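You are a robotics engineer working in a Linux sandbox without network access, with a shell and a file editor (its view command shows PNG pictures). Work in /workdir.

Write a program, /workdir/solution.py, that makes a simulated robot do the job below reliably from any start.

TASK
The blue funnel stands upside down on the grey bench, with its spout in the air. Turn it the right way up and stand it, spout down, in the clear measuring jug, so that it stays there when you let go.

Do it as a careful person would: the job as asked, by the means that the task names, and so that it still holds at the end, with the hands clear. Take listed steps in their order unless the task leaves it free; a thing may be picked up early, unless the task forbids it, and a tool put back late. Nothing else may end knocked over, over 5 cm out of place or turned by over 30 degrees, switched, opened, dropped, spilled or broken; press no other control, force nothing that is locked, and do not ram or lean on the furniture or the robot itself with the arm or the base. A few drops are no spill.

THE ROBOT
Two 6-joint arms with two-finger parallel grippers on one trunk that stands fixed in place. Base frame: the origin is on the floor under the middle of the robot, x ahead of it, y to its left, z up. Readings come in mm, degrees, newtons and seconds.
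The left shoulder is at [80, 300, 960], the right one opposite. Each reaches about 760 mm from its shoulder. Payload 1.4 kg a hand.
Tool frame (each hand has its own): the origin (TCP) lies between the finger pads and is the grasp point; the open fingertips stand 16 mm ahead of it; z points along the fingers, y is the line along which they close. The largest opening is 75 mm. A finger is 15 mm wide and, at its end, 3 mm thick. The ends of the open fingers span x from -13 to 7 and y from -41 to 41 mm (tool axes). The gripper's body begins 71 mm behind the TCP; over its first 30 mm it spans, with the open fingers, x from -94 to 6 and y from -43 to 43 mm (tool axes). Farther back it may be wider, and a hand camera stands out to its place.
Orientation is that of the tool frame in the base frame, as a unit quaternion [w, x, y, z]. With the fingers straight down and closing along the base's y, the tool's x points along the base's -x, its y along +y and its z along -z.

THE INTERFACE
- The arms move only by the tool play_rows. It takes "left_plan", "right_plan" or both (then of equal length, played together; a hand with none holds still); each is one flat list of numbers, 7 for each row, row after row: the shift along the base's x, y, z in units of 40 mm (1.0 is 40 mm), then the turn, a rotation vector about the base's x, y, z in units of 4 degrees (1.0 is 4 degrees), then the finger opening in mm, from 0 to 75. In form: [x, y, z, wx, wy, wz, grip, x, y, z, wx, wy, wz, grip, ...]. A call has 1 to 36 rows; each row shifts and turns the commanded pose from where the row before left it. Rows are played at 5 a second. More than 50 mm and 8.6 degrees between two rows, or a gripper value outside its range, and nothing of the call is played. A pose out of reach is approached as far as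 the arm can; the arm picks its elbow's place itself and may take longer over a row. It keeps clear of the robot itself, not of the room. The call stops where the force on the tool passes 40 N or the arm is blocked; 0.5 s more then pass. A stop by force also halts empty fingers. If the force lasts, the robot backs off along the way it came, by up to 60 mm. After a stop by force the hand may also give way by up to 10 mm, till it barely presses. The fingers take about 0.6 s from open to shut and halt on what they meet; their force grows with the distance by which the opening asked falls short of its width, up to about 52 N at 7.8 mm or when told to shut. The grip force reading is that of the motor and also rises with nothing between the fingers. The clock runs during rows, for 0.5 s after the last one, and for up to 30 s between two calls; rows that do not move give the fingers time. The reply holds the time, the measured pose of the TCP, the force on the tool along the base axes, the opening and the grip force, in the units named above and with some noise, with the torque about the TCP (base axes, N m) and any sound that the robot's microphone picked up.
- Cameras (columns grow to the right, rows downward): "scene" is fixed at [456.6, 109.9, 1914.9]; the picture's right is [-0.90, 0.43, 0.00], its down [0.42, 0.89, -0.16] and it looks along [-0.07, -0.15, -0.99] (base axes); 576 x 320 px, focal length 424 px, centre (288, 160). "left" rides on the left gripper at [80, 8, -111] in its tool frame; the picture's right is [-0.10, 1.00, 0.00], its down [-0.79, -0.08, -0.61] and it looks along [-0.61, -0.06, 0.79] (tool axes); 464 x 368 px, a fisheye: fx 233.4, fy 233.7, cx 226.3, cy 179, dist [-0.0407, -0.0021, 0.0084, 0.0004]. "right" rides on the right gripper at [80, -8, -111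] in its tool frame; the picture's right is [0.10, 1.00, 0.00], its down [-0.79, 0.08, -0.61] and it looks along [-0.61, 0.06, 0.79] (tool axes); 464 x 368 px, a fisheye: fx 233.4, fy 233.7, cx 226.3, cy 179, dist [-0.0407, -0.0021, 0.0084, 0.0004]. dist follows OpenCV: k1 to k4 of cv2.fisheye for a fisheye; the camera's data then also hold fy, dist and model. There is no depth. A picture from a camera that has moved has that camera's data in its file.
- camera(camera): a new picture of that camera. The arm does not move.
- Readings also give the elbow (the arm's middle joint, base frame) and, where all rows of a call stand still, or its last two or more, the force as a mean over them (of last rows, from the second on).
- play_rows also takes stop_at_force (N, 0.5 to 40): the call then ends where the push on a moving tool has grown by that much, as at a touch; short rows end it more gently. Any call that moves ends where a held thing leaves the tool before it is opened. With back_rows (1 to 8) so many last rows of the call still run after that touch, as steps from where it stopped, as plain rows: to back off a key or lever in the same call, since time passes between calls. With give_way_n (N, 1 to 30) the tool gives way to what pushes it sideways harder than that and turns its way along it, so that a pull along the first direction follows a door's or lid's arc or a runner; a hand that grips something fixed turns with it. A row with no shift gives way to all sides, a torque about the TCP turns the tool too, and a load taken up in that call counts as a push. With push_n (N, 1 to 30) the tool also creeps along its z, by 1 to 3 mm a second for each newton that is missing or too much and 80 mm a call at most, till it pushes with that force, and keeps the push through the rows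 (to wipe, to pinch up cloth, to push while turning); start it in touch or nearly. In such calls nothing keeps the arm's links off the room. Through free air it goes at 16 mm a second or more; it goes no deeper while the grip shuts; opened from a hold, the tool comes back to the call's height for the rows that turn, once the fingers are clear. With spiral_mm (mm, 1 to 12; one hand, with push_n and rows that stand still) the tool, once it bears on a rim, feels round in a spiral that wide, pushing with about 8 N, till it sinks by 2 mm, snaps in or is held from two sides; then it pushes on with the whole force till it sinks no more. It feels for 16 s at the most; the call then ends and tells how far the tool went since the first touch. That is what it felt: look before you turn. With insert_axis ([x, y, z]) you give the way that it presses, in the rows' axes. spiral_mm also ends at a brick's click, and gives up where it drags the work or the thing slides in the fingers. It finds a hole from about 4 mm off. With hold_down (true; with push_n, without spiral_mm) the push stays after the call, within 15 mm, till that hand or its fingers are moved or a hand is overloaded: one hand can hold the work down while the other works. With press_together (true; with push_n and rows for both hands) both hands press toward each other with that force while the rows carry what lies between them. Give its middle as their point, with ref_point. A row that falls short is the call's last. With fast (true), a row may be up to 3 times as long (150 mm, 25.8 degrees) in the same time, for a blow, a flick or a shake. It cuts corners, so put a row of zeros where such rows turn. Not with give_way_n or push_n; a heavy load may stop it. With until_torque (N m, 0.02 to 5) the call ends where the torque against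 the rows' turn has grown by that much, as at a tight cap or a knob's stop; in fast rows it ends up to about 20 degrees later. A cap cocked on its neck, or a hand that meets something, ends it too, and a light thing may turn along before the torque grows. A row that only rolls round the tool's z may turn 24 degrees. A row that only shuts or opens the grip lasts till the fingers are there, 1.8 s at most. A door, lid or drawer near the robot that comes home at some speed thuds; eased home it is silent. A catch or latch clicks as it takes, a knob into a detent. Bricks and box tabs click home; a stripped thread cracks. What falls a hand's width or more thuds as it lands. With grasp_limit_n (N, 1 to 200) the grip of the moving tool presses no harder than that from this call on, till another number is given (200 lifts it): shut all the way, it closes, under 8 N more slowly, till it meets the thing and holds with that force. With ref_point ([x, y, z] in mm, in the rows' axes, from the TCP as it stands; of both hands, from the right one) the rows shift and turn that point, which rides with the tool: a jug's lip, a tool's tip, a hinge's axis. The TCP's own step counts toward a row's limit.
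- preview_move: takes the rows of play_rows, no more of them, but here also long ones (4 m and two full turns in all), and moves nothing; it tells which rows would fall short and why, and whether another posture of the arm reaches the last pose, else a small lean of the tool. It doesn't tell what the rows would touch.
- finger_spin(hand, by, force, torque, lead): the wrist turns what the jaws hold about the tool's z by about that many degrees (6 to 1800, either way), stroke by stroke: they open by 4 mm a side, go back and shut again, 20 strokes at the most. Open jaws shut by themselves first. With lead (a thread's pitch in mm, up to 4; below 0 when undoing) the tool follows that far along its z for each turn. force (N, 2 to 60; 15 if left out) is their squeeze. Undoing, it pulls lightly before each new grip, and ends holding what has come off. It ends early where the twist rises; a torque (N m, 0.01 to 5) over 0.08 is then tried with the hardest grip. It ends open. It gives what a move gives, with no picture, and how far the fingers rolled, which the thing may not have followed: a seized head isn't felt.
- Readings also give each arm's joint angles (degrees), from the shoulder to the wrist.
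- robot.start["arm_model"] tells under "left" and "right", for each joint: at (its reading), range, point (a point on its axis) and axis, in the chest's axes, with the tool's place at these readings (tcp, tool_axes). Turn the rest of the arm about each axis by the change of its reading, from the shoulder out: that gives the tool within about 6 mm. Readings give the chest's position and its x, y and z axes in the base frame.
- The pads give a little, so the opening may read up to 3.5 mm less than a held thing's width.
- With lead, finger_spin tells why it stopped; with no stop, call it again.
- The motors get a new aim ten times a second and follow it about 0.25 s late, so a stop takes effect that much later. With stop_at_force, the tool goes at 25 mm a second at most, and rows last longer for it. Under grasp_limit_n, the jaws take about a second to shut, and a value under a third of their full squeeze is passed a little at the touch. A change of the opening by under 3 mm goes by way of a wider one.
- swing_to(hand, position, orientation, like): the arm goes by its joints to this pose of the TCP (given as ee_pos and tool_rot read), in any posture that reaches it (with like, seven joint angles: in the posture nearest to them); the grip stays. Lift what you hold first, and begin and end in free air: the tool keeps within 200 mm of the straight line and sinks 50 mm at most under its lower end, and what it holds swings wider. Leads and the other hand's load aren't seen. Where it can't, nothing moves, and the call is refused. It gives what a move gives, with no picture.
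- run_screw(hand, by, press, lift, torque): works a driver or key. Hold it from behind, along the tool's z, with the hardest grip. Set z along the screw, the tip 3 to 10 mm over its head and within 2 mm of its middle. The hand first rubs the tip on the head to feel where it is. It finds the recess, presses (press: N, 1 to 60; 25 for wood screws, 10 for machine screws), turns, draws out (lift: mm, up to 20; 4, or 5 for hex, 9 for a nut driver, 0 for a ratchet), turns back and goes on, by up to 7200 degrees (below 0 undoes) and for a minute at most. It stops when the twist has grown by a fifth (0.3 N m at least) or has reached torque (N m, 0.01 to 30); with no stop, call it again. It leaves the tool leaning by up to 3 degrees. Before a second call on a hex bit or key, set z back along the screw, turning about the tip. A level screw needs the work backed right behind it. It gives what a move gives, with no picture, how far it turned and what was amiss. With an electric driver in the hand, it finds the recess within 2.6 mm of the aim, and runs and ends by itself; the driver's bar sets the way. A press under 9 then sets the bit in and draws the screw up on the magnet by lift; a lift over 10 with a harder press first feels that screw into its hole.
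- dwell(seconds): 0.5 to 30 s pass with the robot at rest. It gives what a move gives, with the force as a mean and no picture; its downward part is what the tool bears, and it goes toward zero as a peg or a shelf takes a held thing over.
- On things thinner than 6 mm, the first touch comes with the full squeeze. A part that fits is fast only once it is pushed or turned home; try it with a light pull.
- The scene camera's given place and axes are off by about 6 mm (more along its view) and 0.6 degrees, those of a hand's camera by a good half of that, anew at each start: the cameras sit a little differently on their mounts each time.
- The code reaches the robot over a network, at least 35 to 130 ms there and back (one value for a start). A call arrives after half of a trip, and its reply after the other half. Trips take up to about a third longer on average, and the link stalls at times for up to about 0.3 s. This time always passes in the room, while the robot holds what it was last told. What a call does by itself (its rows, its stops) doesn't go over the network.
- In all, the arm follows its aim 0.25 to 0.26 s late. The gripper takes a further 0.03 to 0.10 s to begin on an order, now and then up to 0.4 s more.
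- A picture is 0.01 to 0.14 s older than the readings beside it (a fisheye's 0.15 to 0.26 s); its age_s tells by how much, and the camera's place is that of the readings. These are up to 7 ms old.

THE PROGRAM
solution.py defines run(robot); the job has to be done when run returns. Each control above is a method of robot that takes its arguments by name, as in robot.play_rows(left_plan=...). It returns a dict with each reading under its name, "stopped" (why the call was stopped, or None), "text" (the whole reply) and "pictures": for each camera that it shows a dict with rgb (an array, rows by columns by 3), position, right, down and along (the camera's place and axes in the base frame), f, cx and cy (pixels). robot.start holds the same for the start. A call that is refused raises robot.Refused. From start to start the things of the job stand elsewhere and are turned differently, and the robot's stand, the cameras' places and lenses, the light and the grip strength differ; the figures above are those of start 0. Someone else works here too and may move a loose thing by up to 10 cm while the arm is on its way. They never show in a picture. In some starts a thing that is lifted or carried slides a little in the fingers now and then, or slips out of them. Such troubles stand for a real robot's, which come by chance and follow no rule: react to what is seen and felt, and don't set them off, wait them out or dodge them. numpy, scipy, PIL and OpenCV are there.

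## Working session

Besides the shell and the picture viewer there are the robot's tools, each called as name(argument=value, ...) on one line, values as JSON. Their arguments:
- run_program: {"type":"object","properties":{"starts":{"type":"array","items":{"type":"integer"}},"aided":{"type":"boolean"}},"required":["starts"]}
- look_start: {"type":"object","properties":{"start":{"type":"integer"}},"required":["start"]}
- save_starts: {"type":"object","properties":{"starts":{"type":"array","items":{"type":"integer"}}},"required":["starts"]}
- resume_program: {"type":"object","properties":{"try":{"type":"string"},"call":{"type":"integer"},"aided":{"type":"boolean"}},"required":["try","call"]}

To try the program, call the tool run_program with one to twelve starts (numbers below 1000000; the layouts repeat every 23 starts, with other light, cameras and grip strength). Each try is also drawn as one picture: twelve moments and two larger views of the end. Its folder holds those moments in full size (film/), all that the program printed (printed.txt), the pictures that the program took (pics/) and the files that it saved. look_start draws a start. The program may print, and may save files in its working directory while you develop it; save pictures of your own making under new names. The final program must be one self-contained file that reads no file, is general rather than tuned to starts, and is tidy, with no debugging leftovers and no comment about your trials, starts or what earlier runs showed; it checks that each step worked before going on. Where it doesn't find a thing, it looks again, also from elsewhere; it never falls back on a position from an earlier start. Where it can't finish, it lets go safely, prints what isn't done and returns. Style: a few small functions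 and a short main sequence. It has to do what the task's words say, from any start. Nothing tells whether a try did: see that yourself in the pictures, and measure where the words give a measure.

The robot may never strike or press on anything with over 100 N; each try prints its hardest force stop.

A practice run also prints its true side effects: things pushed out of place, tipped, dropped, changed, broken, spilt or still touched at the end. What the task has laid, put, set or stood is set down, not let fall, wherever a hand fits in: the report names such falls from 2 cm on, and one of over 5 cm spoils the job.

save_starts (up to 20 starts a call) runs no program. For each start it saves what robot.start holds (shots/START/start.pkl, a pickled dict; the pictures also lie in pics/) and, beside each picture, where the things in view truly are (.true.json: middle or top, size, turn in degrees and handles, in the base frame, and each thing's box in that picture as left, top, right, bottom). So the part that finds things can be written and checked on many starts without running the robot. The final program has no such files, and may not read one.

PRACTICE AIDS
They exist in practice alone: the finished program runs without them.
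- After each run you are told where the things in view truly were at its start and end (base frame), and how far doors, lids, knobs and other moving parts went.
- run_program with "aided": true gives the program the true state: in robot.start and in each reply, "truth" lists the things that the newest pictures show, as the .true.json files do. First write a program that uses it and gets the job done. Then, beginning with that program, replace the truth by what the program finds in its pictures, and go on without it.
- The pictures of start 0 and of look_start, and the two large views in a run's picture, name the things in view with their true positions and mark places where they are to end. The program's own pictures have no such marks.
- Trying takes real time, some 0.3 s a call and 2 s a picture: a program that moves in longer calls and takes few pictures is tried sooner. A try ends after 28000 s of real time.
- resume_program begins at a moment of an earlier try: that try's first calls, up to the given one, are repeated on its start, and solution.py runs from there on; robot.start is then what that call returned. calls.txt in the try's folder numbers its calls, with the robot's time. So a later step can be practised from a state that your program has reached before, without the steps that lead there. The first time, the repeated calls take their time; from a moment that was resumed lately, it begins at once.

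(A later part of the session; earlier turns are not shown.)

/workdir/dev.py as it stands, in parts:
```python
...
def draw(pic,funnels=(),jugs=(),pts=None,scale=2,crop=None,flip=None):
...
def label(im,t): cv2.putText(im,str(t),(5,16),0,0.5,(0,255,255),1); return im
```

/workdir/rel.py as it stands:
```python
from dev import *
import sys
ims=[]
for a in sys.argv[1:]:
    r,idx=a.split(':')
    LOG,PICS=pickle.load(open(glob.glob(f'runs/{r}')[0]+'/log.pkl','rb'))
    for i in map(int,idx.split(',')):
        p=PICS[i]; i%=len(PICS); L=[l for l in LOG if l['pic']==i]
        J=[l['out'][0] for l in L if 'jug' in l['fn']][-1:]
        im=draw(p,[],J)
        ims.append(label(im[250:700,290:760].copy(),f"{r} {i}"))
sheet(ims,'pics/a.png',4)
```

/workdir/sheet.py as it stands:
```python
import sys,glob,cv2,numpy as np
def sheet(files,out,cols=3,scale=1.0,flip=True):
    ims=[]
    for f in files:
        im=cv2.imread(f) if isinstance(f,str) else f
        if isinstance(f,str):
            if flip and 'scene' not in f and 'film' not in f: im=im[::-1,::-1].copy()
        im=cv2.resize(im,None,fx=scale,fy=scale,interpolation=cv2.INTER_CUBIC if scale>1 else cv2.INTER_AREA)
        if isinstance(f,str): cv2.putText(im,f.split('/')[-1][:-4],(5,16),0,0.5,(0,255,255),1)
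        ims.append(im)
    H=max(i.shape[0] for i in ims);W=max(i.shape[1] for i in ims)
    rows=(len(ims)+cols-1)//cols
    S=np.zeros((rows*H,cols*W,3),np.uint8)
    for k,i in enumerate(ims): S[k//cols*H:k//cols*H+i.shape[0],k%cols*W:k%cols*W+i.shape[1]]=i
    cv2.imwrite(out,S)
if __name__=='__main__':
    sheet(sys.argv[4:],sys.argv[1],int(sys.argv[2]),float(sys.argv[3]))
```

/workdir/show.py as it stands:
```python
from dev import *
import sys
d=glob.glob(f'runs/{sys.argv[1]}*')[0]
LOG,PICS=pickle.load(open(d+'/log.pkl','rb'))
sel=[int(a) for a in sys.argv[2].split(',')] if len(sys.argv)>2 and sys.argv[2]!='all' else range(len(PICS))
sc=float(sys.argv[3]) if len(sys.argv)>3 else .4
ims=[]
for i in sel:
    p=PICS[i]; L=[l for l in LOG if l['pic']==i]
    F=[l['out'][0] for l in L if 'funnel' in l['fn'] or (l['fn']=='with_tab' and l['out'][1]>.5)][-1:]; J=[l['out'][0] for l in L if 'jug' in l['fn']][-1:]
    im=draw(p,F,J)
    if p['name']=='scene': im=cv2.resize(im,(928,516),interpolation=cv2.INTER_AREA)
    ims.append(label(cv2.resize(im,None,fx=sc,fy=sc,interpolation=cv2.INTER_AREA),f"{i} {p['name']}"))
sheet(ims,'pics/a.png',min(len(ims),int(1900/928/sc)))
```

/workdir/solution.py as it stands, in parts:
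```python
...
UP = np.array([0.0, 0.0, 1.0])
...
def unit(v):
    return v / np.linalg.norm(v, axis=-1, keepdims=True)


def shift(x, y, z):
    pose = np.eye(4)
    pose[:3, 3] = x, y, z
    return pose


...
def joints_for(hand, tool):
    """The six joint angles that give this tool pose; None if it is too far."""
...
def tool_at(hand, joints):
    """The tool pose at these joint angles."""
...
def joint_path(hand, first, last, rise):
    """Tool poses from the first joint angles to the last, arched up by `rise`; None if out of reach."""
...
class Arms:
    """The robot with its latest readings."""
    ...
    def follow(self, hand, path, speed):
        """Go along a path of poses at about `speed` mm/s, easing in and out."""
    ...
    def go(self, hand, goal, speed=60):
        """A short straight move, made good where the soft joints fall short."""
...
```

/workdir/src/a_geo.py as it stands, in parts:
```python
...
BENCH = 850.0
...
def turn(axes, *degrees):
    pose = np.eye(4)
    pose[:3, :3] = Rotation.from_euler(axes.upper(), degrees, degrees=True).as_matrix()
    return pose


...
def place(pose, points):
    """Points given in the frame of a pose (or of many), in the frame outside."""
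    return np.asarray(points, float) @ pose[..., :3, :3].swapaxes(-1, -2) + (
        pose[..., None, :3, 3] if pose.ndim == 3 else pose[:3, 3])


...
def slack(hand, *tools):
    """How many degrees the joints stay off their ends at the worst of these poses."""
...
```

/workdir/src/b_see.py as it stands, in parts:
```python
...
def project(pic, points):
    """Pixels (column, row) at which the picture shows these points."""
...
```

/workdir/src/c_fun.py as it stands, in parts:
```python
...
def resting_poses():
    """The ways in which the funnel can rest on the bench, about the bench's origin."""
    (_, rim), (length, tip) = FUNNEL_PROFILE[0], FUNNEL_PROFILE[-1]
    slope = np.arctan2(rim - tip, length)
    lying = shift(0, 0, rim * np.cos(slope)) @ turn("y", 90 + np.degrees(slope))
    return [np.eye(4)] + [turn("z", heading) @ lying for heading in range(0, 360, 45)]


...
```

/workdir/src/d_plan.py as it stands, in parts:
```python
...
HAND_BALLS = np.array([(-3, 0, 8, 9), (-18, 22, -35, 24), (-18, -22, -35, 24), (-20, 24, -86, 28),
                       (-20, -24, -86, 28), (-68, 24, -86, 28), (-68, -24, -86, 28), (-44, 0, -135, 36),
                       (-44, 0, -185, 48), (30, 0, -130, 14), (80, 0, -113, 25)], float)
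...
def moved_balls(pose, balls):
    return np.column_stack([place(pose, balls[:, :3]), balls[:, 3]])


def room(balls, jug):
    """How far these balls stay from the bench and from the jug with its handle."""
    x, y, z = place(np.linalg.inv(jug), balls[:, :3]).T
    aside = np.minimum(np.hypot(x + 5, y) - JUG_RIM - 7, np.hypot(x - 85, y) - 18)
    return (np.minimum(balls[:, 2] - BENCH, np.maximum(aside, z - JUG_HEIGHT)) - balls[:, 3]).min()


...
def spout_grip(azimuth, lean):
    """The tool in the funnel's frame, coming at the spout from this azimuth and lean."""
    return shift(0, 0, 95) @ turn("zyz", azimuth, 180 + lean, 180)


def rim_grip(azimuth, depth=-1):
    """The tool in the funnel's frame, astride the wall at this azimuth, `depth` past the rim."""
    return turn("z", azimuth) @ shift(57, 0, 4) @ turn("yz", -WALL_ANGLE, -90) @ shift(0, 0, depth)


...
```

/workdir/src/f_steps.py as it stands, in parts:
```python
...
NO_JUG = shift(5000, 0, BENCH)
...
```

```bash
cd /workdir && tail -22 runs/010_start11/trace.txt | cut -c1-170; python3 - <<'EOF'
import pickle
LOG,PICS=pickle.load(open('runs/010_start11/log.pkl','rb'))
for i,p in enumerate(PICS): print(i,p['name'],p['call'],[(t['name'],t['centre'],t['yaw'],t['tilt']) for t in p['truth'] if t['name'] in('measuring jug',)])
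EOF
python3 show.py 010_start11 0,9,10,11 0.5
```

```text
21 t44 right 9 [ 431.2   51.2 1154.7] q [ 36   2 109 -22  71  14] F [-3 -3 -2] o 75.0 0.0 
22 t45 right 4 [ 432.8   50.6 1155.8] q [ 36   2 109 -22  71  15] F [-6 -3 -4] o 75.0 0.1 
23 camera right pic 6
   fit_funnel pic 6 [ 514.5   73.8 1144.1] [-3. 98. 17.] d [ 5.2 -4.3 -2.3] [ 0.6 -0.4  0.6] q 71.0 0.1s
24 t47 right 8 [ 458.7   72.9 1155.5] q [ 36   9 101 -22  71  15] F [-4 -3 -2] o 36.0 0.0 
25 t49 right 5 [ 457.5   74.3 1157.2] q [ 36   9 101 -22  71  17] F [-3 -3  1] o 5.6 52.7 
26 camera right pic 7
   fit_funnel pic 7 [ 511.2   70.7 1151.8] [ -3. 100.   5.] d [-2.7 -4.1  6.8] [-8.1 -0.2  0.2] q 61.0 0.1s
27 t51 left 5 [ 523.9  163.6 1110.1] q [ 0 14 86 34 52 86] F [-1 -1 -1] o 75.0 0.1 
28 t54 left 9 [ 485.8  206.  1145.6] q [-7  8 83 46 47 80] F [ 0 -2 -2] o 75.0 0.2 
29 t59 left 22 [ 269.   391.8 1026.7] q [-30 -24 115  63  75 -27] F [ 2 -1  1] o 75.0 0.1 
30 camera right pic 8
   fit_funnel pic 8 [ 512.1   64.5 1152.6] [11. 99.  0.] d [ 0.9 -6.7  0.3] [-2.5  0.3 -8.2] q 69.0 0.1s
31 t64 right 23 [ 549.8 -182.5 1095.4] q [ 18   4 102  11  90 -76] F [3 3 1] o 4.7 52.2 
32 camera right pic 9
   fit_funnel pic 9 [ 592.1 -172.3 1128.8] [ 57.  14. -81.] d [ 0.3  0.1 -1.8] [ 0.  -1.1  0.4] q 72.0 0.1s
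   fit_jug pic 9 [ 634.3 -221.8  886.4] [ -9.   3. 100.] d [  8.1 -50.2  36.4] [-2.4 -5.1 12.7] q [43. 21.] 0.2s
33 t69 right 17 [ 549.5 -224.7 1076.7] q [ 15  14  81  40  93 -76] F [-4 -1  0] o 4.7 51.9 
34 t70 right 4 [ 553.9 -225.9 1071.8] q [ 14  16  80  41  93 -76] F [-3  0  0] o 4.7 52.3 
35 camera right pic 10
   fit_funnel pic 10 [ 604.5 -220.  1090.5] [ 29.  -1. -96.] d [-0.9 -1.7  1.6] [-0.3  0.5  0.5] q 63.0 0.1s
   fit_jug pic 10 [ 630.9 -230.9  887.2] [ -8.   3. 100.] d [-3.4 -9.1  0.8] [ 0.2  0.5 -0.9] q [-11.   2.] 0.2s
0 scene 3 [('measuring jug', [615.0, -170.0, 922.0], -176.0, 0)]
1 left 5 [('measuring jug', [615.0, -170.0, 922.0], -176.0, 0)]
2 left 9 [('measuring jug', [615.0, -170.0, 922.0], -176.0, 0)]
3 left 16 [('measuring jug', [615.0, -170.0, 922.0], -176.0, 0)]
4 left 18 [('measuring jug', [615.0, -170.0, 922.0], -176.0, 0)]
5 right 20 [('measuring jug', [615.0, -170.0, 922.0], -176.0, 0)]
6 right 23 [('measuring jug', [615.0, -170.0, 922.0], -176.0, 0)]
7 right 26 [('measuring jug', [615.0, -170.0, 922.0], -176.0, 0)]
8 right 30 [('measuring jug', [615.0, -170.0, 922.0], -176.0, 0)]
9 right 32 [('measuring jug', [603.0, -219.0, 922.0], 162.0, 0)]
10 right 35 [('measuring jug', [567.0, -282.0, 922.0], 155.0, 0)]Traceback (most recent call last):
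  File "/workdir/show.py", line 9, in <module>
    p=PICS[i]; L=[l for l in LOG if l['pic']==i]
      ~~~~^^^
IndexError: list index out of range
```

View /workdir/runs/010_start11/film.png

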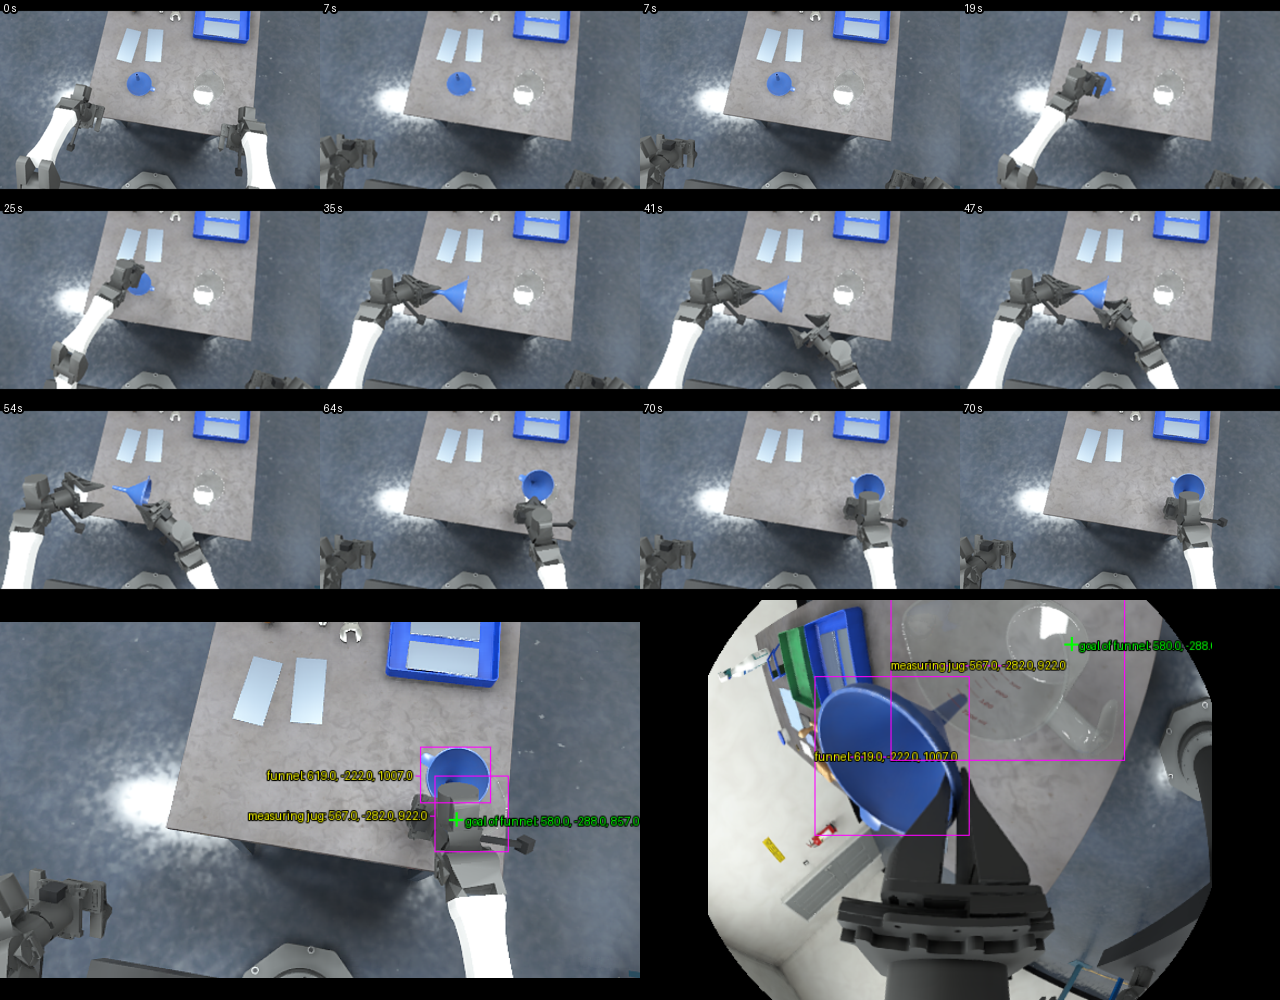

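```bash
cd /workdir && python3 rel.py 010_start3:-5,-4,-3,-2 010_start7:-5,-4,-3,-2 010_start14:-5,-4,-3,-2; python3 relerr.py 010_start3 010_start7 010_start14 010_start0 010_start13| cut -c1-200; tail -22 runs/010_start7/trace.txt | cut -c1-150;  tail -22 runs/010_start14/trace.txt | cut -c1-150
```

```text
010_start0 9 est [-15.23  -3.21  96.44] true [-12.51  -3.38  96.5 ] err [-2.72  0.17 -0.06] q [0.48 0.46] tilt 37 39 jugtilt 0
010_start0 10 est [ 7.19  1.45 -3.42] true [ 7.32  3.57 -2.5 ] err [-0.13 -2.12 -0.92] q [0.39 0.24] tilt 11 12 jugtilt 0
010_start0 11 est [  1.8    2.31 -39.23] true [  1.32   1.57 -35.5 ] err [ 0.47  0.74 -3.73] q [0.23 0.2 ] tilt 4 2 jugtilt 0
010_start0 12 est [  0.98  -1.04 -37.89] true [  0.32  -2.43 -32.5 ] err [ 0.66  1.39 -5.39] q [0.23 0.21] tilt 4 2 jugtilt 0
   after: [(3, [875.0, 1010.0]), (3, [875.0, 1010.0]), (3, [875.0, 1010.0])]
010_start13 9 est [-15.92  -4.36  92.18] true [-13.54  -0.69  91.5 ] err [-2.39 -3.67  0.68] q [0.63 0.53] tilt 37 38 jugtilt 0
010_start13 10 est [ 4.32 -0.7   1.58] true [5.29 1.29 1.5 ] err [-0.97 -2.    0.08] q [0.42 0.29] tilt 13 14 jugtilt 0
010_start13 11 est [  3.48   3.53 -35.63] true [  3.12   3.27 -31.5 ] err [ 0.37  0.26 -4.13] q [0.36 0.25] tilt 2 0 jugtilt 0
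010_start13 12 est [  0.85  -0.33 -31.92] true [  1.12  -0.73 -28.5 ] err [-0.27  0.39 -3.42] q [0.37 0.25] tilt 2 1 jugtilt 0
   after: [(1, [879.0, 1007.0]), (1, [879.0, 1007.0]), (1, [879.0, 1007.0])]
010_start14 10 est [ -2.39 -16.91 102.43] true [ -1.78 -14.57  99.5 ] err [-0.61 -2.34  2.93] q [0.34 0.29] tilt 38 39 jugtilt 0
010_start14 11 est [ 3.21  6.19 -2.1 ] true [ 3.91  7.32 -3.5 ] err [-0.69 -1.12  1.4 ] q [0.28 0.27] tilt 11 12 jugtilt 0
010_start14 12 est [  3.17   2.88 -36.15] true [  2.91   2.32 -35.5 ] err [ 0.26  0.56 -0.65] q [0.25 0.17] tilt 4 1 jugtilt 0
010_start14 13 est [  0.34   1.09 -35.35] true [  0.91   0.32 -35.5 ] err [-0.57  0.77  0.15] q [0.18 0.11] tilt 5 2 jugtilt 0
   after: [(4, [880.0, 1013.0]), (19, [857.0, 1024.0]), (19, [857.0, 1024.0])]
010_start3 9 est [-19.06  -4.9   80.43] true [-19.11  -5.41  79.5 ] err [0.05 0.51 0.93] q [0.66 0.4 ] tilt 35 37 jugtilt 0
010_start3 10 est [1.86 1.06 0.12] true [ 1.21  1.74 -0.5 ] err [ 0.65 -0.68  0.62] q [0.42 0.23] tilt 10 12 jugtilt 0
010_start3 11 est [  5.51   1.67 -24.8 ] true [  6.21   2.74 -28.5 ] err [-0.7  -1.08  3.7 ] q [0.37 0.21] tilt 2 4 jugtilt 0
010_start3 12 est [  8.68   1.17 -24.8 ] true [  8.36   1.82 -27.5 ] err [ 0.32 -0.65  2.7 ] q [0.36 0.24] tilt 3 4 jugtilt 0
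   after: [(1, [882.0, 1010.0]), (14, [865.0, 1017.0]), (14, [865.0, 1017.0])]
010_start7 9 est [-6.69 -3.44 80.15] true [-7.83 -2.39 78.5 ] err [ 1.14 -1.05  1.65] q [0.47 0.39] tilt 35 37 jugtilt 0
010_start7 10 est [ 2.52 -2.46  3.35] true [ 2.46 -1.2   2.5 ] err [ 0.06 -1.26  0.85] q [0.28 0.22] tilt 11 13 jugtilt 0
010_start7 11 est [  1.55  -0.06 -37.84] true [ -0.39  -1.11 -33.5 ] err [ 1.95  1.05 -4.34] q [0.26 0.17] tilt 5 2 jugtilt 0
010_start7 12 est [  0.96  -0.64 -40.95] true [ -2.25  -2.01 -33.5 ] err [ 3.2   1.37 -7.45] q [0.2  0.17] tilt 5 3 jugtilt 0
   after: [(12, [863.0, 1022.0]), (19, [852.0, 1028.0]), (19, [852.0, 1028.0])]
36 t75 right 13 [ 502.8 -186.7 1025.1] q [ 21  16  83  52  95 -80] F [-5 -1  0] o 8.1 58.7 
37 t76 right 4 [ 502.6 -186.2 1022.3] q [ 21  17  83  52  94 -80] F [-2  0  1] o 8.1 59.0 
38 camera right pic 11
   fit_funnel pic 11 [ 557.6 -173.2 1022. ] [  -5.   -6. -100.] d [-0.2  0.   0.6] [-0.1 -0.2  0.1] q 79.0 0.1s
   fit_jug pic 11 [ 550.5 -181.9  852.7] [  2.   4. 100.] d [-1.5  0.7  3.3] [ 0.5  0.  -0. ] q [26. 17.] 0.2s
39 t78 right 4 [ 502.6 -186.4 1021.5] q [ 21  16  83  52  93 -80] F [0 0 1] o 8.1 59.4 
40 t80 right 4 [ 501.2 -186.4 1021.3] q [ 21  16  82  53  93 -80] F [1 1 0] o 8.1 59.2 
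41 t81 right 4 [ 500.6 -186.9 1022.3] q [ 21  16  82  53  94 -80] F [2 0 0] o 8.1 58.7 
stages ((40, 140, 35), (10, 60, 12), (-2, np.float64(27.782905326729605), -2)) tool in funnel [ 13.8 -54.7   3.5]
42 camera right pic 12
   fit_funnel pic 12 [ 555.7 -173.9 1022.1] [  -6.   -6. -100.] d [ 0.2 -0.3  0.6] [-0.  -0.3  0.2] q 78.0 0.1s
   fit_jug pic 12 [ 550.6 -182.   855.9] [  0.   5. 100.] d [ 0.  -0.1  3.2] [-0.2 -0.8  1.5] q [20. 17.] 0.2s
before [  1.   -4.3 166.4] 3.245923777255637
43 t83 right 5 [ 500.2 -186.9 1026.9] q [ 21  16  83  53  94 -80] F [ 1  0 -1] o 31.9 0.4 
44 camera right pic 13
45 t86 right 11 [ 456.1 -198.1 1060.5] q [ 22   6  87  57  94 -80] F [3 1 2] o 31.9 0.0 
46 camera right pic 14
   fit_funnel pic 14 [ 552.2 -175.1  994.6] [-31.   6. -95.] d [  1.   -0.6 -14.1] [ 6.  17.8 -0.8] q 73.0 0.1s
after [  0.3  -1.  138.9] 18.813376291048005
47 t92 right 23 [ 265.9 -391.2 1023. ] q [-29 -26 116  62  76 -26] F [2 0 2] o 31.9 0.0 
48 camera scene pic 15
   fit_funnel pic 15 [ 548.  -185.9  978.3] [-32.   7. -95.] d [ -4.1 -10.8 -16.3] [0.8 0.5 0.2] q 93.0 0.1s
38 t80 right 13 [ 468.4  -94.4 1006.3] q [ 33  23  74  60  93 -75] F [-3 -2 -1] o 7.7 58.8 
39 t81 right 4 [ 469.4  -96.1 1006. ] q [ 33  23  74  60  93 -75] F [-3 -2 -1] o 7.7 59.6 
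40 camera right pic 12
   fit_funnel pic 12 [ 519.2  -72.  1003.9] [  -9.   -4. -100.] d [-0.1 -0.3  1.1] [ 0.3 -0.4 -0.4] q 77.0 0.1s
   fit_jug pic 12 [502.1 -81.1 833.5] [  8.   3. 100.] d [-3.  -2.2  4.2] [0.4 0.6 0.5] q [25. 17.] 0.2s
41 t83 right 4 [ 466.6  -99.5 1005.5] q [ 32  24  73  63  92 -76] F [-4 -2 -1] o 7.7 59.4 
42 t84 right 4 [ 468.5  -98.8 1007. ] q [ 32  24  73  62  92 -76] F [1 2 1] o 7.7 59.2 
43 t86 right 4 [ 468.3  -98.9 1007. ] q [ 32  24  73  62  92 -76] F [2 1 1] o 7.7 58.7 
stages ((40, 140, 35), (10, 60, 12), (-2, np.float64(27.867962514940018), -2)) tool in funnel [29.4 46.8  3.4]
44 camera right pic 13
   fit_funnel pic 13 [ 517.7  -74.1 1003.8] [-11.  -5. -99.] d [-0.1  0.2  0.2] [ 0.  -0.1 -0.1] q 72.0 0.1s
   fit_jug pic 13 [502.8 -83.9 832.6] [  7.   5. 100.] d [ 0.8 -2.8 -0.9] [-1.  -0.3  1.4] q [18. 11.] 0.2s
before [ -0.8   2.7 172.1] 2.1539059280655564
45 t88 right 5 [ 469.   -99.1 1008. ] q [ 32  24  73  62  92 -76] F [-2  0 -2] o 31.6 0.0 
46 camera right pic 14
47 t91 right 11 [ 428.1 -119.7 1040.2] q [ 33  14  79  66  92 -76] F [4 2 1] o 31.6 0.0 
48 camera right pic 15
   fit_funnel pic 15 [506.4 -77.1 980.5] [-37.  -3. -93.] d [-7.3 -1.2 -4.6] [ 0.9 17.7 -2. ] q 73.0 0.1s
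after [  0.7  -7.  147.9] 17.813236759408273
49 t97 right 25 [ 269.2 -392.1 1022.7] q [-29 -25 116  62  77 -26] F [1 0 1] o 31.6 0.0 
50 camera scene pic 16
   fit_funnel pic 16 [516.2 -83.6 994.8] [-30.  -4. -95.] d [ 9.8 -6.4 14.3] [-0.6 -4.1  0.2] q 87.0 0.1s
```

View /workdir/pics/a.png

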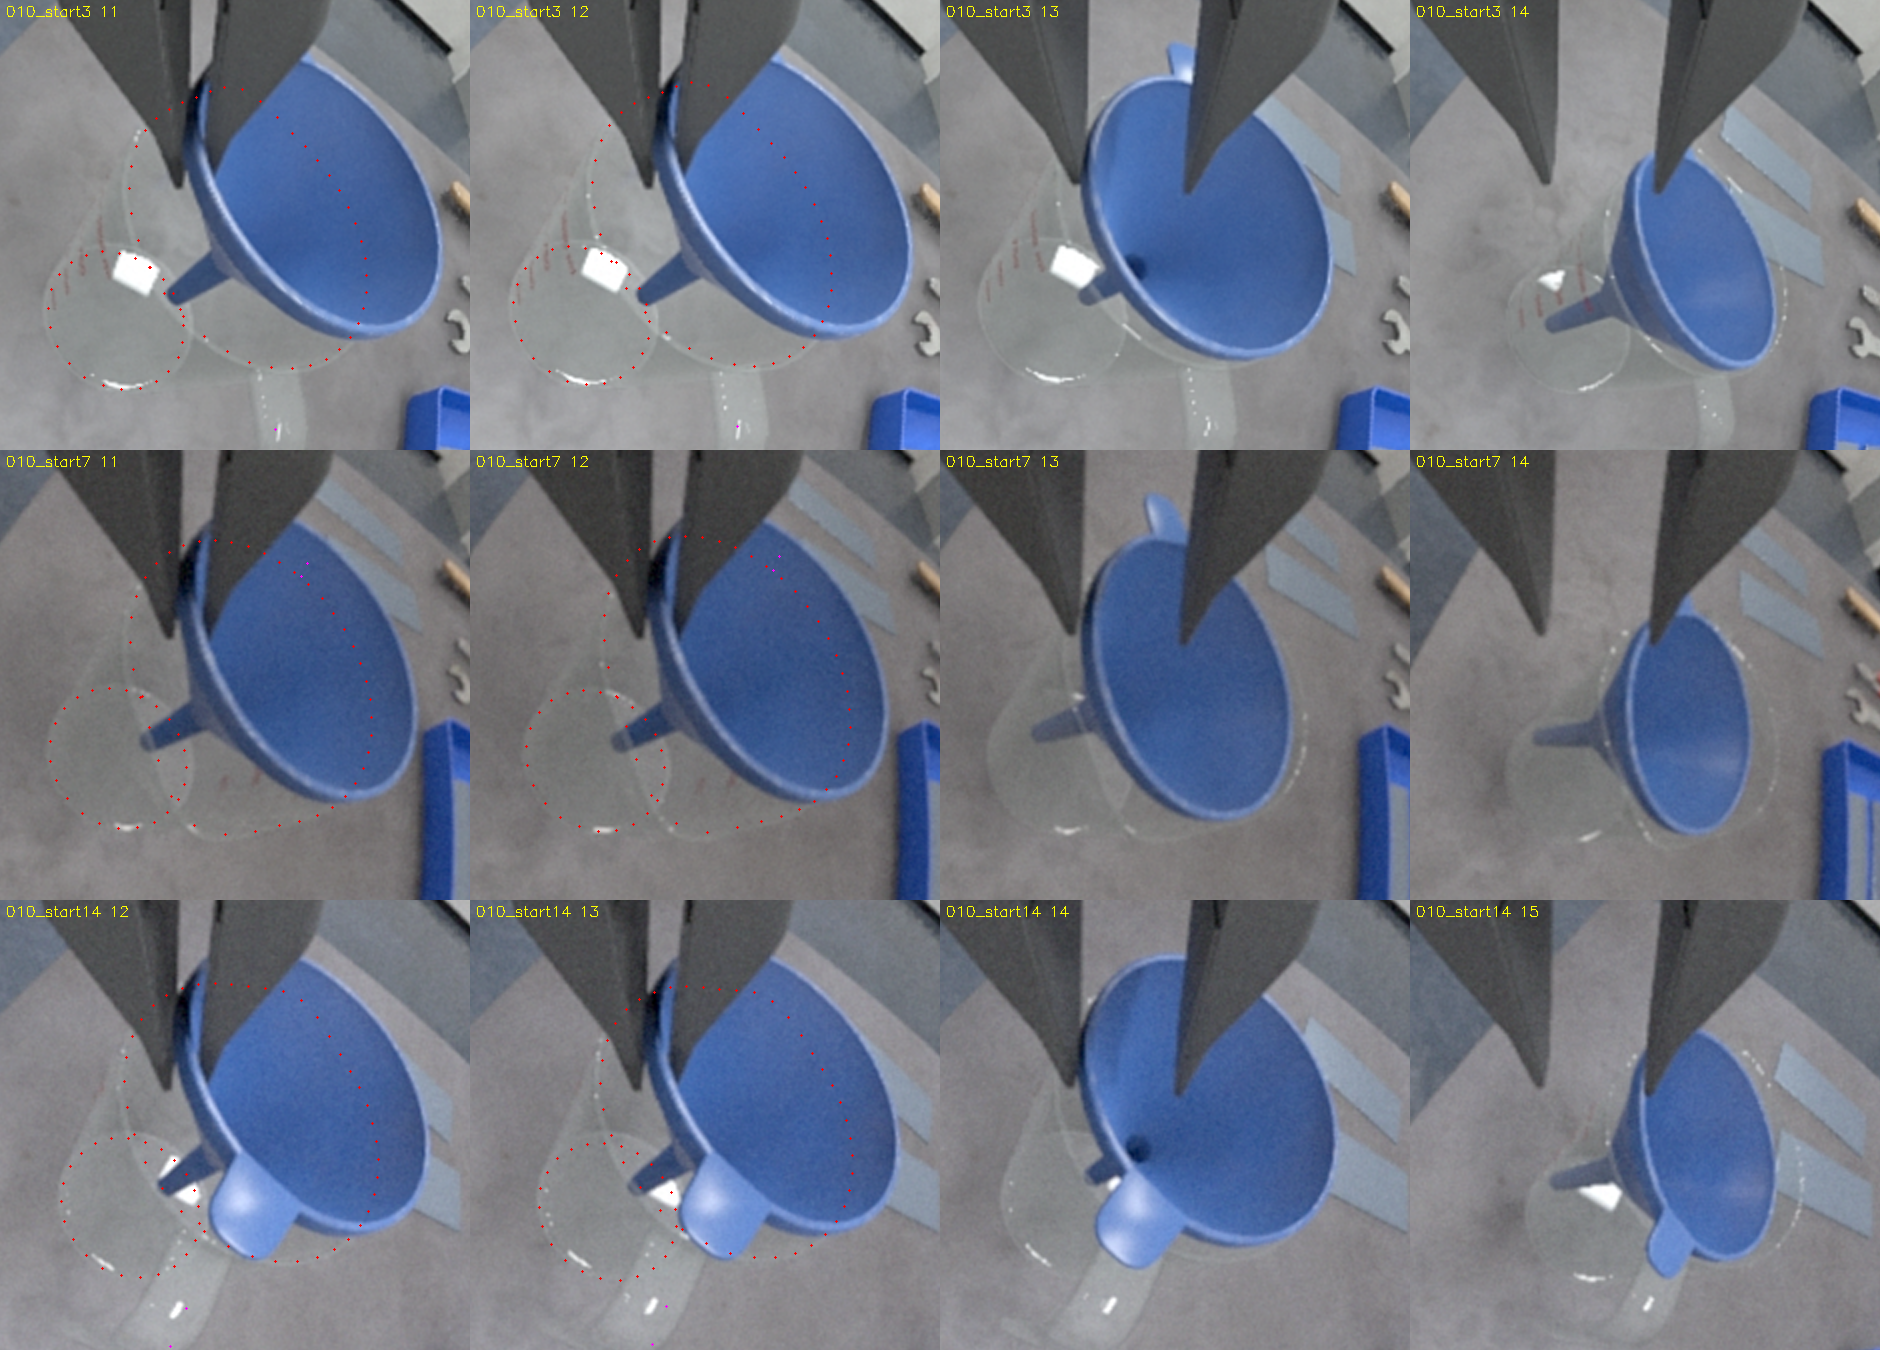

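```bash
cd /workdir && grep -B3 stages runs/010_start3/trace.txt | cut -c1-100; cat > exp.sh <<'EOF'
cat src/[a-y]_*.py > solution.py && cat >> solution.py <<EOT

def run(robot):
    arms = Arms(robot)
    hand = "right"
    arms.opening[hand] = 0
    tool = arms.tool(hand)
    far = unit(tool[:3, 2] * [1, 1, 0])
    def tilt():
        r = robot.camera(camera=hand)
        return [(t["name"][:3], t["centre"], t["tilt"]) for t in r["truth"] if t["name"] in ("funnel", "measuring jug")]
    if $1:
        arms.go(hand, shift(*(far * $1 + UP * $2)) @ tool, 20)
    out = [tilt()]
    $3
    out.append(tilt())
    arms.follow(hand, [arms.tool(hand), shift(*(-50 * far + UP * 30)) @ arms.tool(hand)], 40)
    out.append(tilt())
    print(*out, sep="\n")
EOT
cat src/z_debug.py >> solution.py
EOF
sh exp.sh 0 0 "arms.grip(hand, 50)"
```

```text
40 t76 right 4 [ 581.7 -133.1 1006.1] q [ 22  42  46  64  90 -79] F [-4 -2  0] o 5.0 53.7 
41 t77 right 5 [ 584.1 -134.1 1009.3] q [ 22  42  46  64  90 -79] F [-1  0  0] o 5.0 53.7 
42 t79 right 4 [ 584.3 -133.1 1016.7] q [ 22  42  44  64  90 -79] F [-3 -1  0] o 5.0 54.3 
stages ((40, 140, 35), (10, 60, 12), (-2, np.float64(36.23365057538999), 4)) tool in funnel [  5.4 -
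```

resume_program(try="010_start7", call=41, aided=true)

```text
start 7: the program ran to its end; ended at 86 s after 5 calls; force stops 0; side effects: none; picture: runs/011_start7/film.png
truly, at the start (base frame, mm): funnel middle [536.0, 56.0, 912.0], turned -115.0 degrees; measuring jug middle [551.0, -161.0, 922.0], turned 78.0 degrees; steel coupon middle [770.0, 260.0, 851.0], turned 174.0 degrees; steel coupon middle [790.0, 140.0, 851.0], turned -175.0 degrees
truly, at the end (base frame, mm): funnel middle [527.0, -168.0, 940.0], turned 125.0 degrees; measuring jug middle [551.0, -161.0, 922.0], turned 78.0 degrees
[('fun', [540.0, -169.0, 961.0], 175), ('mea', [551.0, -161.0, 922.0], 0)]
[('fun', [527.0, -168.0, 940.0], 168), ('mea', [551.0, -161.0, 922.0], 0)]
[('fun', [527.0, -168.0, 940.0], 168), ('mea', [551.0, -161.0, 922.0], 0)]
```

resume_program(try="010_start14", call=43, aided=true)

```text
start 14: the program ran to its end; ended at 91 s after 5 calls; force stops 0; side effects: none; picture: runs/012_start14/film.png
truly, at the start (base frame, mm): funnel middle [466.0, 174.0, 912.0], turned 127.0 degrees; measuring jug middle [507.0, -84.0, 922.0], turned -90.0 degrees; steel coupon middle [720.0, 210.0, 851.0], turned 174.0 degrees; steel coupon middle [740.0, 90.0, 851.0], turned -175.0 degrees
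truly, at the end (base frame, mm): funnel middle [476.0, -86.0, 941.0], turned -101.0 degrees; measuring jug middle [496.0, -90.0, 922.0], turned -90.0 degrees; steel coupon middle [740.0, 90.0, 851.0], turned -175.0 degrees
[('fun', [506.0, -79.0, 959.0], 175), ('mea', [507.0, -84.0, 922.0], 0)]
[('fun', [498.0, -78.0, 949.0], 177), ('mea', [502.0, -87.0, 924.0], 3)]
[('fun', [476.0, -86.0, 941.0], 164), ('mea', [496.0, -90.0, 922.0], 0)]
```

resume_program(try="010_start3", call=42, aided=true)

```text
start 3: the program ran to its end; ended at 84 s after 5 calls; force stops 0; side effects: none; picture: runs/013_start3/film.png
truly, at the start (base frame, mm): funnel middle [639.0, 123.0, 912.0], turned -143.0 degrees; measuring jug middle [633.0, -128.0, 922.0], turned -67.0 degrees; steel coupon middle [820.0, 210.0, 851.0], turned 174.0 degrees
truly, at the end (base frame, mm): funnel middle [623.0, -107.0, 942.0], turned 119.0 degrees; measuring jug middle [629.0, -130.0, 922.0], turned -67.0 degrees; steel coupon middle [840.0, 90.0, 851.0], turned -175.0 degrees
truly, parts that move: safety drawer slides from 0 (shut) to 400 (open) mm: 0 at the start, 0 to 0 on the way, 0 at the end
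[('fun', [631.0, -104.0, 967.0], 177), ('mea', [633.0, -128.0, 922.0], 0)]
[('fun', [624.0, -105.0, 944.0], 178), ('mea', [630.0, -130.0, 922.0], 0)]
[('fun', [623.0, -107.0, 942.0], 176), ('mea', [629.0, -130.0, 922.0], 0)]
```

```bash
cd /workdir && cat > tips.py <<'EOF'
from dev import *
import sys
ims=[]
for a in sys.argv[1:]:
    r,idx=a.split(':')
    LOG,PICS=pickle.load(open(glob.glob(f'runs/{r}')[0]+'/log.pkl','rb'))
    for i in map(int,idx.split(',')):
        p=PICS[i]; i%=len(PICS); L=[l for l in LOG if l['pic']==i]
        rd=p['reading']; h=p['name']; w,x,y,z=rd[h+'_tool_rot']; T=shift(*rd[h+'_ee_pos']); T[:3,:3]=Rotation.from_quat([x,y,z,w]).as_matrix()
        o=rd[h+'_opening']/2
        pts=place(T,[[x,s*o,z] for x in(-13,7) for s in(-1,1) for z in (16,)]+[[0,0,0]])
        F=[l['out'][0] for l in L if 'funnel' in l['fn']][-1:]
        im=draw(p,F,[],pts=project(p,pts),scale=5,crop=(place(T,[0,0,0]),450))
        ims.append(label(im,f"{r} {i}"))
sheet(ims,'pics/a.png',4)
EOF
python3 tips.py 010_start3:6,12 010_start7:6,12 010_start14:7,13 010_start0:6,12
```

```text
(no output)
```

View /workdir/pics/a.png

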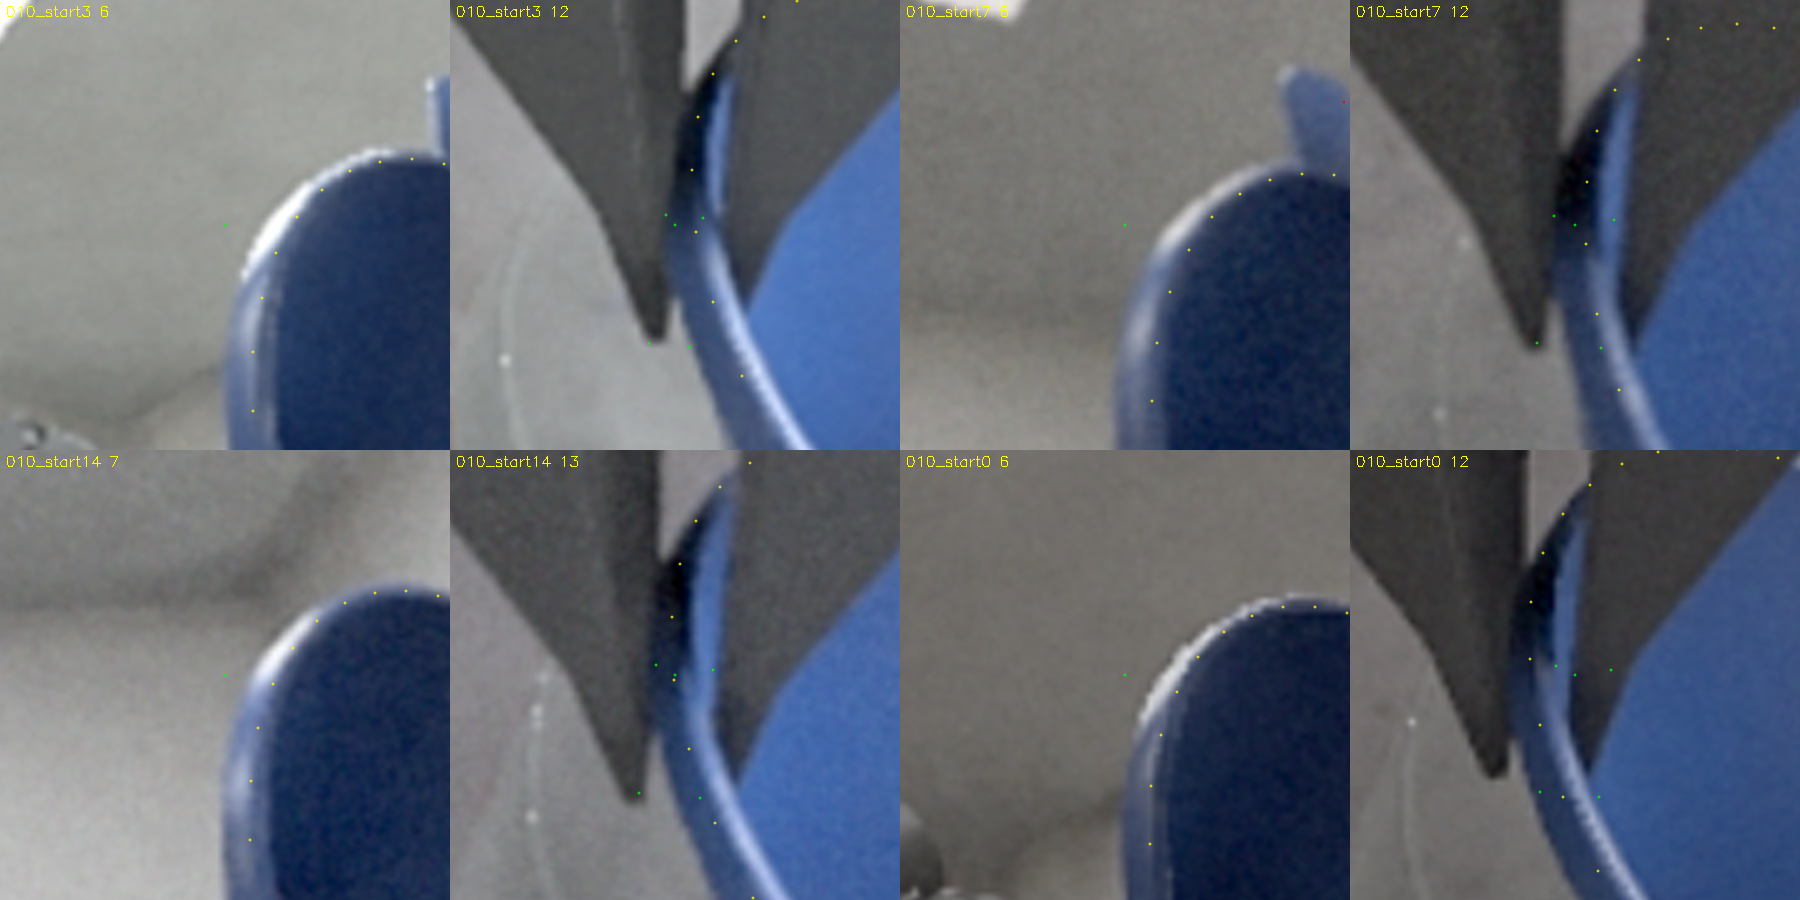

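```bash
cd /workdir && sh exp.sh 4 8 "arms.grip(hand, 50)"
```

```text
(no output)
```

resume_program(try="010_start7", call=41, aided=true)

```text
start 7: the program ran to its end; ended at 91 s after 8 calls; force stops 0; side effects: none; picture: runs/014_start7/film.png
truly, at the start (base frame, mm): funnel middle [536.0, 56.0, 912.0], turned -115.0 degrees; measuring jug middle [551.0, -161.0, 922.0], turned 78.0 degrees; steel coupon middle [770.0, 260.0, 851.0], turned 174.0 degrees; steel coupon middle [790.0, 140.0, 851.0], turned -175.0 degrees
truly, at the end (base frame, mm): funnel middle [521.0, -163.0, 940.0], turned 124.0 degrees; measuring jug middle [551.0, -161.0, 922.0], turned 78.0 degrees
[('fun', [543.0, -169.0, 968.0], 175), ('mea', [551.0, -161.0, 922.0], 0)]
[('fun', [521.0, -163.0, 940.0], 161), ('mea', [551.0, -161.0, 922.0], 0)]
[('fun', [521.0, -163.0, 940.0], 161), ('mea', [551.0, -161.0, 922.0], 0)]
```

resume_program(try="010_start14", call=43, aided=true)

```text
start 14: the program ran to its end; ended at 95 s after 7 calls; force stops 0; side effects: none; picture: runs/015_start14/film.png
truly, at the start (base frame, mm): funnel middle [466.0, 174.0, 912.0], turned 127.0 degrees; measuring jug middle [507.0, -84.0, 922.0], turned -90.0 degrees; steel coupon middle [720.0, 210.0, 851.0], turned 174.0 degrees; steel coupon middle [740.0, 90.0, 851.0], turned -175.0 degrees
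truly, at the end (base frame, mm): funnel middle [492.0, -79.0, 941.0], turned -100.0 degrees; measuring jug middle [507.0, -84.0, 922.0], turned -90.0 degrees; steel coupon middle [740.0, 90.0, 851.0], turned -175.0 degrees
[('fun', [509.0, -78.0, 967.0], 175), ('mea', [507.0, -84.0, 922.0], 0)]
[('fun', [492.0, -79.0, 941.0], 169), ('mea', [507.0, -84.0, 922.0], 0)]
[('fun', [492.0, -79.0, 941.0], 169), ('mea', [507.0, -84.0, 922.0], 0)]
```

resume_program(try="010_start3", call=42, aided=true)

```text
start 3: the program ran to its end; ended at 87 s after 7 calls; force stops 0; side effects: none; picture: runs/016_start3/film.png
truly, at the start (base frame, mm): funnel middle [639.0, 123.0, 912.0], turned -143.0 degrees; measuring jug middle [633.0, -128.0, 922.0], turned -67.0 degrees; steel coupon middle [820.0, 210.0, 851.0], turned 174.0 degrees
truly, at the end (base frame, mm): funnel middle [623.0, -108.0, 942.0], turned 118.0 degrees; measuring jug middle [633.0, -128.0, 922.0], turned -67.0 degrees; steel coupon middle [840.0, 90.0, 851.0], turned -175.0 degrees
[('fun', [634.0, -103.0, 975.0], 177), ('mea', [633.0, -128.0, 922.0], 0)]
[('fun', [622.0, -108.0, 942.0], 179), ('mea', [633.0, -128.0, 922.0], 0)]
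[('fun', [623.0, -108.0, 942.0], 179), ('mea', [633.0, -128.0, 922.0], 0)]
```

```bash
cd /workdir && sh exp.sh 9 2 "back = -arms.tool(hand)[:3, 2] * 2.4 / 40; arms.opening[hand] = 50; arms.reading = robot.play_rows(right_plan=np.ravel([[*back, 0, 0, 0, o] for o in (0, 14, 22, 30, 38, 46, 50)]).tolist())"
```

```text
(no output)
```

resume_program(try="010_start7", call=41, aided=true)

```text
start 7: the program ran to its end; ended at 91 s after 8 calls; force stops 0; side effects: none; picture: runs/017_start7/film.png
truly, at the start (base frame, mm): funnel middle [536.0, 56.0, 912.0], turned -115.0 degrees; measuring jug middle [551.0, -161.0, 922.0], turned 78.0 degrees; steel coupon middle [770.0, 260.0, 851.0], turned 174.0 degrees; steel coupon middle [790.0, 140.0, 851.0], turned -175.0 degrees
truly, at the end (base frame, mm): funnel middle [543.0, -165.0, 943.0], turned 129.0 degrees; measuring jug middle [551.0, -161.0, 922.0], turned 78.0 degrees
[('fun', [549.0, -167.0, 965.0], 176), ('mea', [551.0, -161.0, 922.0], 0)]
[('fun', [543.0, -165.0, 943.0], 179), ('mea', [551.0, -161.0, 922.0], 0)]
[('fun', [543.0, -165.0, 943.0], 179), ('mea', [551.0, -161.0, 922.0], 0)]
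```

resume_program(try="010_start14", call=43, aided=true)

```text
start 14: the program ran to its end; ended at 96 s after 8 calls; force stops 0; side effects: none; picture: runs/018_start14/film.png
truly, at the start (base frame, mm): funnel middle [466.0, 174.0, 912.0], turned 127.0 degrees; measuring jug middle [507.0, -84.0, 922.0], turned -90.0 degrees; steel coupon middle [720.0, 210.0, 851.0], turned 174.0 degrees; steel coupon middle [740.0, 90.0, 851.0], turned -175.0 degrees
truly, at the end (base frame, mm): funnel middle [512.0, -71.0, 942.0], turned -102.0 degrees; measuring jug middle [507.0, -83.0, 922.0], turned -91.0 degrees; steel coupon middle [740.0, 90.0, 851.0], turned -175.0 degrees
truly, parts that move: safety drawer slides from 0 (shut) to 400 (open) mm: 0 at the start, 0 to 0 on the way, 0 at the end
[('fun', [513.0, -75.0, 961.0], 175), ('mea', [507.0, -83.0, 923.0], 0)]
[('fun', [512.0, -71.0, 942.0], 174), ('mea', [507.0, -83.0, 922.0], 0)]
[('fun', [512.0, -71.0, 942.0], 174), ('mea', [507.0, -83.0, 922.0], 0)]
```

resume_program(try="010_start3", call=42, aided=true)

```text
start 3: the program ran to its end; ended at 89 s after 8 calls; force stops 0; side effects: none; picture: runs/019_start3/film.png
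truly, at the start (base frame, mm): funnel middle [639.0, 123.0, 912.0], turned -143.0 degrees; measuring jug middle [633.0, -128.0, 922.0], turned -67.0 degrees; steel coupon middle [820.0, 210.0, 851.0], turned 174.0 degrees
truly, at the end (base frame, mm): funnel middle [634.0, -102.0, 940.0], turned 118.0 degrees; measuring jug middle [633.0, -128.0, 922.0], turned -67.0 degrees; steel coupon middle [840.0, 90.0, 851.0], turned -175.0 degrees
[('fun', [640.0, -101.0, 975.0], 177), ('mea', [633.0, -128.0, 922.0], 0)]
[('fun', [634.0, -102.0, 940.0], 170), ('mea', [633.0, -128.0, 922.0], 0)]
[('fun', [634.0, -102.0, 940.0], 170), ('mea', [633.0, -128.0, 922.0], 0)]
```

```bash
cd /workdir && cat > t13.py <<'EOF'
from dev import *
def ok(hand,F,grips):
    best=-99
    for g in grips:
        t=F@g; b=t@shift(0,0,-50)
        r=slack(hand,t,b,shift(0,0,40)@t)
        if r<5: continue
        c=min(room(moved_balls(p,HAND_BALLS),NO_JUG) for p in (t,b))
        best=max(best,min(r,c+5))
    return best>5
SP=[spout_grip(a,l)@shift(0,0,0) for a in range(0,360,15) for l in (40,55,70,85)]
SP2=[shift(0,0,-8)@spout_grip(a,l)@turn('z',f) for a in range(0,360,15) for l in (85,100,115) for f in (0,180)]
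RIM=[rim_grip(a) for a in range(0,360,15)]
RIMF=[g@turn('z',180) for g in RIM]
lying=resting_poses()[1]
print('heading of spout: 0,30,...; S left spout, R right rim, r right rim flipped, s right spout, l left rim, x left spout steep')
for x in (420,520,620,700):
    row=[]
    for y in (300,150,0,-150,-300):
        s=''
        for h in range(0,360,30):
            F=shift(x,y,BENCH)@turn('z',h)@shift(-30,0,0)@lying
            s+='R' if ok('right',F,RIM) else 'r' if ok('right',F,RIMF) else 'S' if ok('left',F,SP) else 's' if ok('right',F,SP) else 'l' if ok('left',F,RIM+RIMF) else 'x' if ok('left',F,SP2) else '.'
        F=shift(x,y,BENCH)
        row.append(s+'|'+('S' if ok('left',F,SP) else 's' if ok('right',F,SP) else '.'))
    print(x,*row)
EOF
python3 t13.py
```

```text
heading of spout: 0,30,...; S left spout, R right rim, r right rim flipped, s right spout, l left rim, x left spout steep
420 rrSRRSxSSSSl|S rRRRRRxSSSsr|S rRRRRRxSSsRr|S RRRRRsxSsRrr|S RRRRssxssRrr|S
520 rllRSxxxSSll|S rrRRRsxxSSsr|S rRRRRsxSSsrr|S RRRRR.xSlRrr|S RRRRs...srrR|S
620 lllSSxxxSSll|S rlRRxxxxSllr|S rRRRR.xxllrr|S RRRRR.xxxRrr|S RRRRs...srrr|s
700 llllxx.xxlll|S lllxx..xSlll|S rlRRx..xxllr|S rRRRs.....rr|s RRRR.....rrr|s
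```

```bash
cd /workdir && cat src/[a-y]_*.py > solution.py && cat >> solution.py <<'EOF'

def run(robot):
    arms = Arms(robot)
    hand = "right"
    arms.opening[hand] = 0
    def tell():
        r = robot.camera(camera="scene")
        print([(t["name"][:3], t["centre"], t["yaw"], t["foot_top_z"]) for t in r["truth"] if t["name"] in ("funnel", "measuring jug")])
    goal = tool_at(hand, [18, 4, 102, 11, 90, -76])
    path = joint_path(hand, np.delete(arms.reading["right_joint angles"], 2), joints_for(hand, shift(0, 0, 60) @ goal), 30)
    for k in range(0, 24, 6):
        tell()
        arms.follow(hand, path[k:k + 7], 100)
    tell()
    arms.follow(hand, [arms.tool(hand), goal], 50)
    tell()
    robot.dwell(seconds=5)
    tell()
EOF
cat src/z_debug.py >> solution.py; grep -n "" runs/004_start0/trace.txt | head -12 | cut -c1-160
```

```text
grep: runs/004_start0/trace.txt: No such file or directory
```

resume_program(try="010_start11", call=29, aided=true)

```text
start 11: the program ran to its end; ended at 78 s after 13 calls; force stops 0; side effects: funnel is still touched; picture: runs/020_start11/film.png
truly, at the start (base frame, mm): funnel middle [635.0, 116.0, 912.0], turned -103.0 degrees; measuring jug middle [615.0, -170.0, 922.0], turned -176.0 degrees; steel coupon middle [820.0, 210.0, 851.0], turned 174.0 degrees
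truly, at the end (base frame, mm): funnel middle [627.0, -173.0, 1044.0], turned 76.0 degrees; measuring jug middle [615.0, -170.0, 922.0], turned -176.0 degrees
[('fun', [534.0, 118.0, 1115.0], -2.0, [1023.0, 1207.0]), ('mea', [615.0, -170.0, 922.0], -176.0, [850.0, 995.0])]
[('fun', [580.0, 56.0, 1117.0], 22.0, [1015.0, 1219.0]), ('mea', [615.0, -170.0, 922.0], -176.0, [850.0, 995.0])]
[('fun', [613.0, -21.0, 1114.0], 52.0, [1017.0, 1211.0]), ('mea', [615.0, -170.0, 922.0], -176.0, [850.0, 995.0])]
[('fun', [629.0, -95.0, 1111.0], 69.0, [1011.0, 1211.0]), ('mea', [615.0, -170.0, 922.0], -176.0, [850.0, 995.0])]
[('fun', [630.0, -164.0, 1097.0], 76.0, [1002.0, 1193.0]), ('mea', [615.0, -170.0, 922.0], -176.0, [850.0, 995.0])]
[('fun', [627.0, -173.0, 1044.0], 76.0, [948.0, 1139.0]), ('mea', [615.0, -170.0, 922.0], -176.0, [850.0, 995.0])]
[('fun', [627.0, -173.0, 1044.0], 76.0, [948.0, 1139.0]), ('mea', [615.0, -170.0, 922.0], -176.0, [850.0, 995.0])]
```

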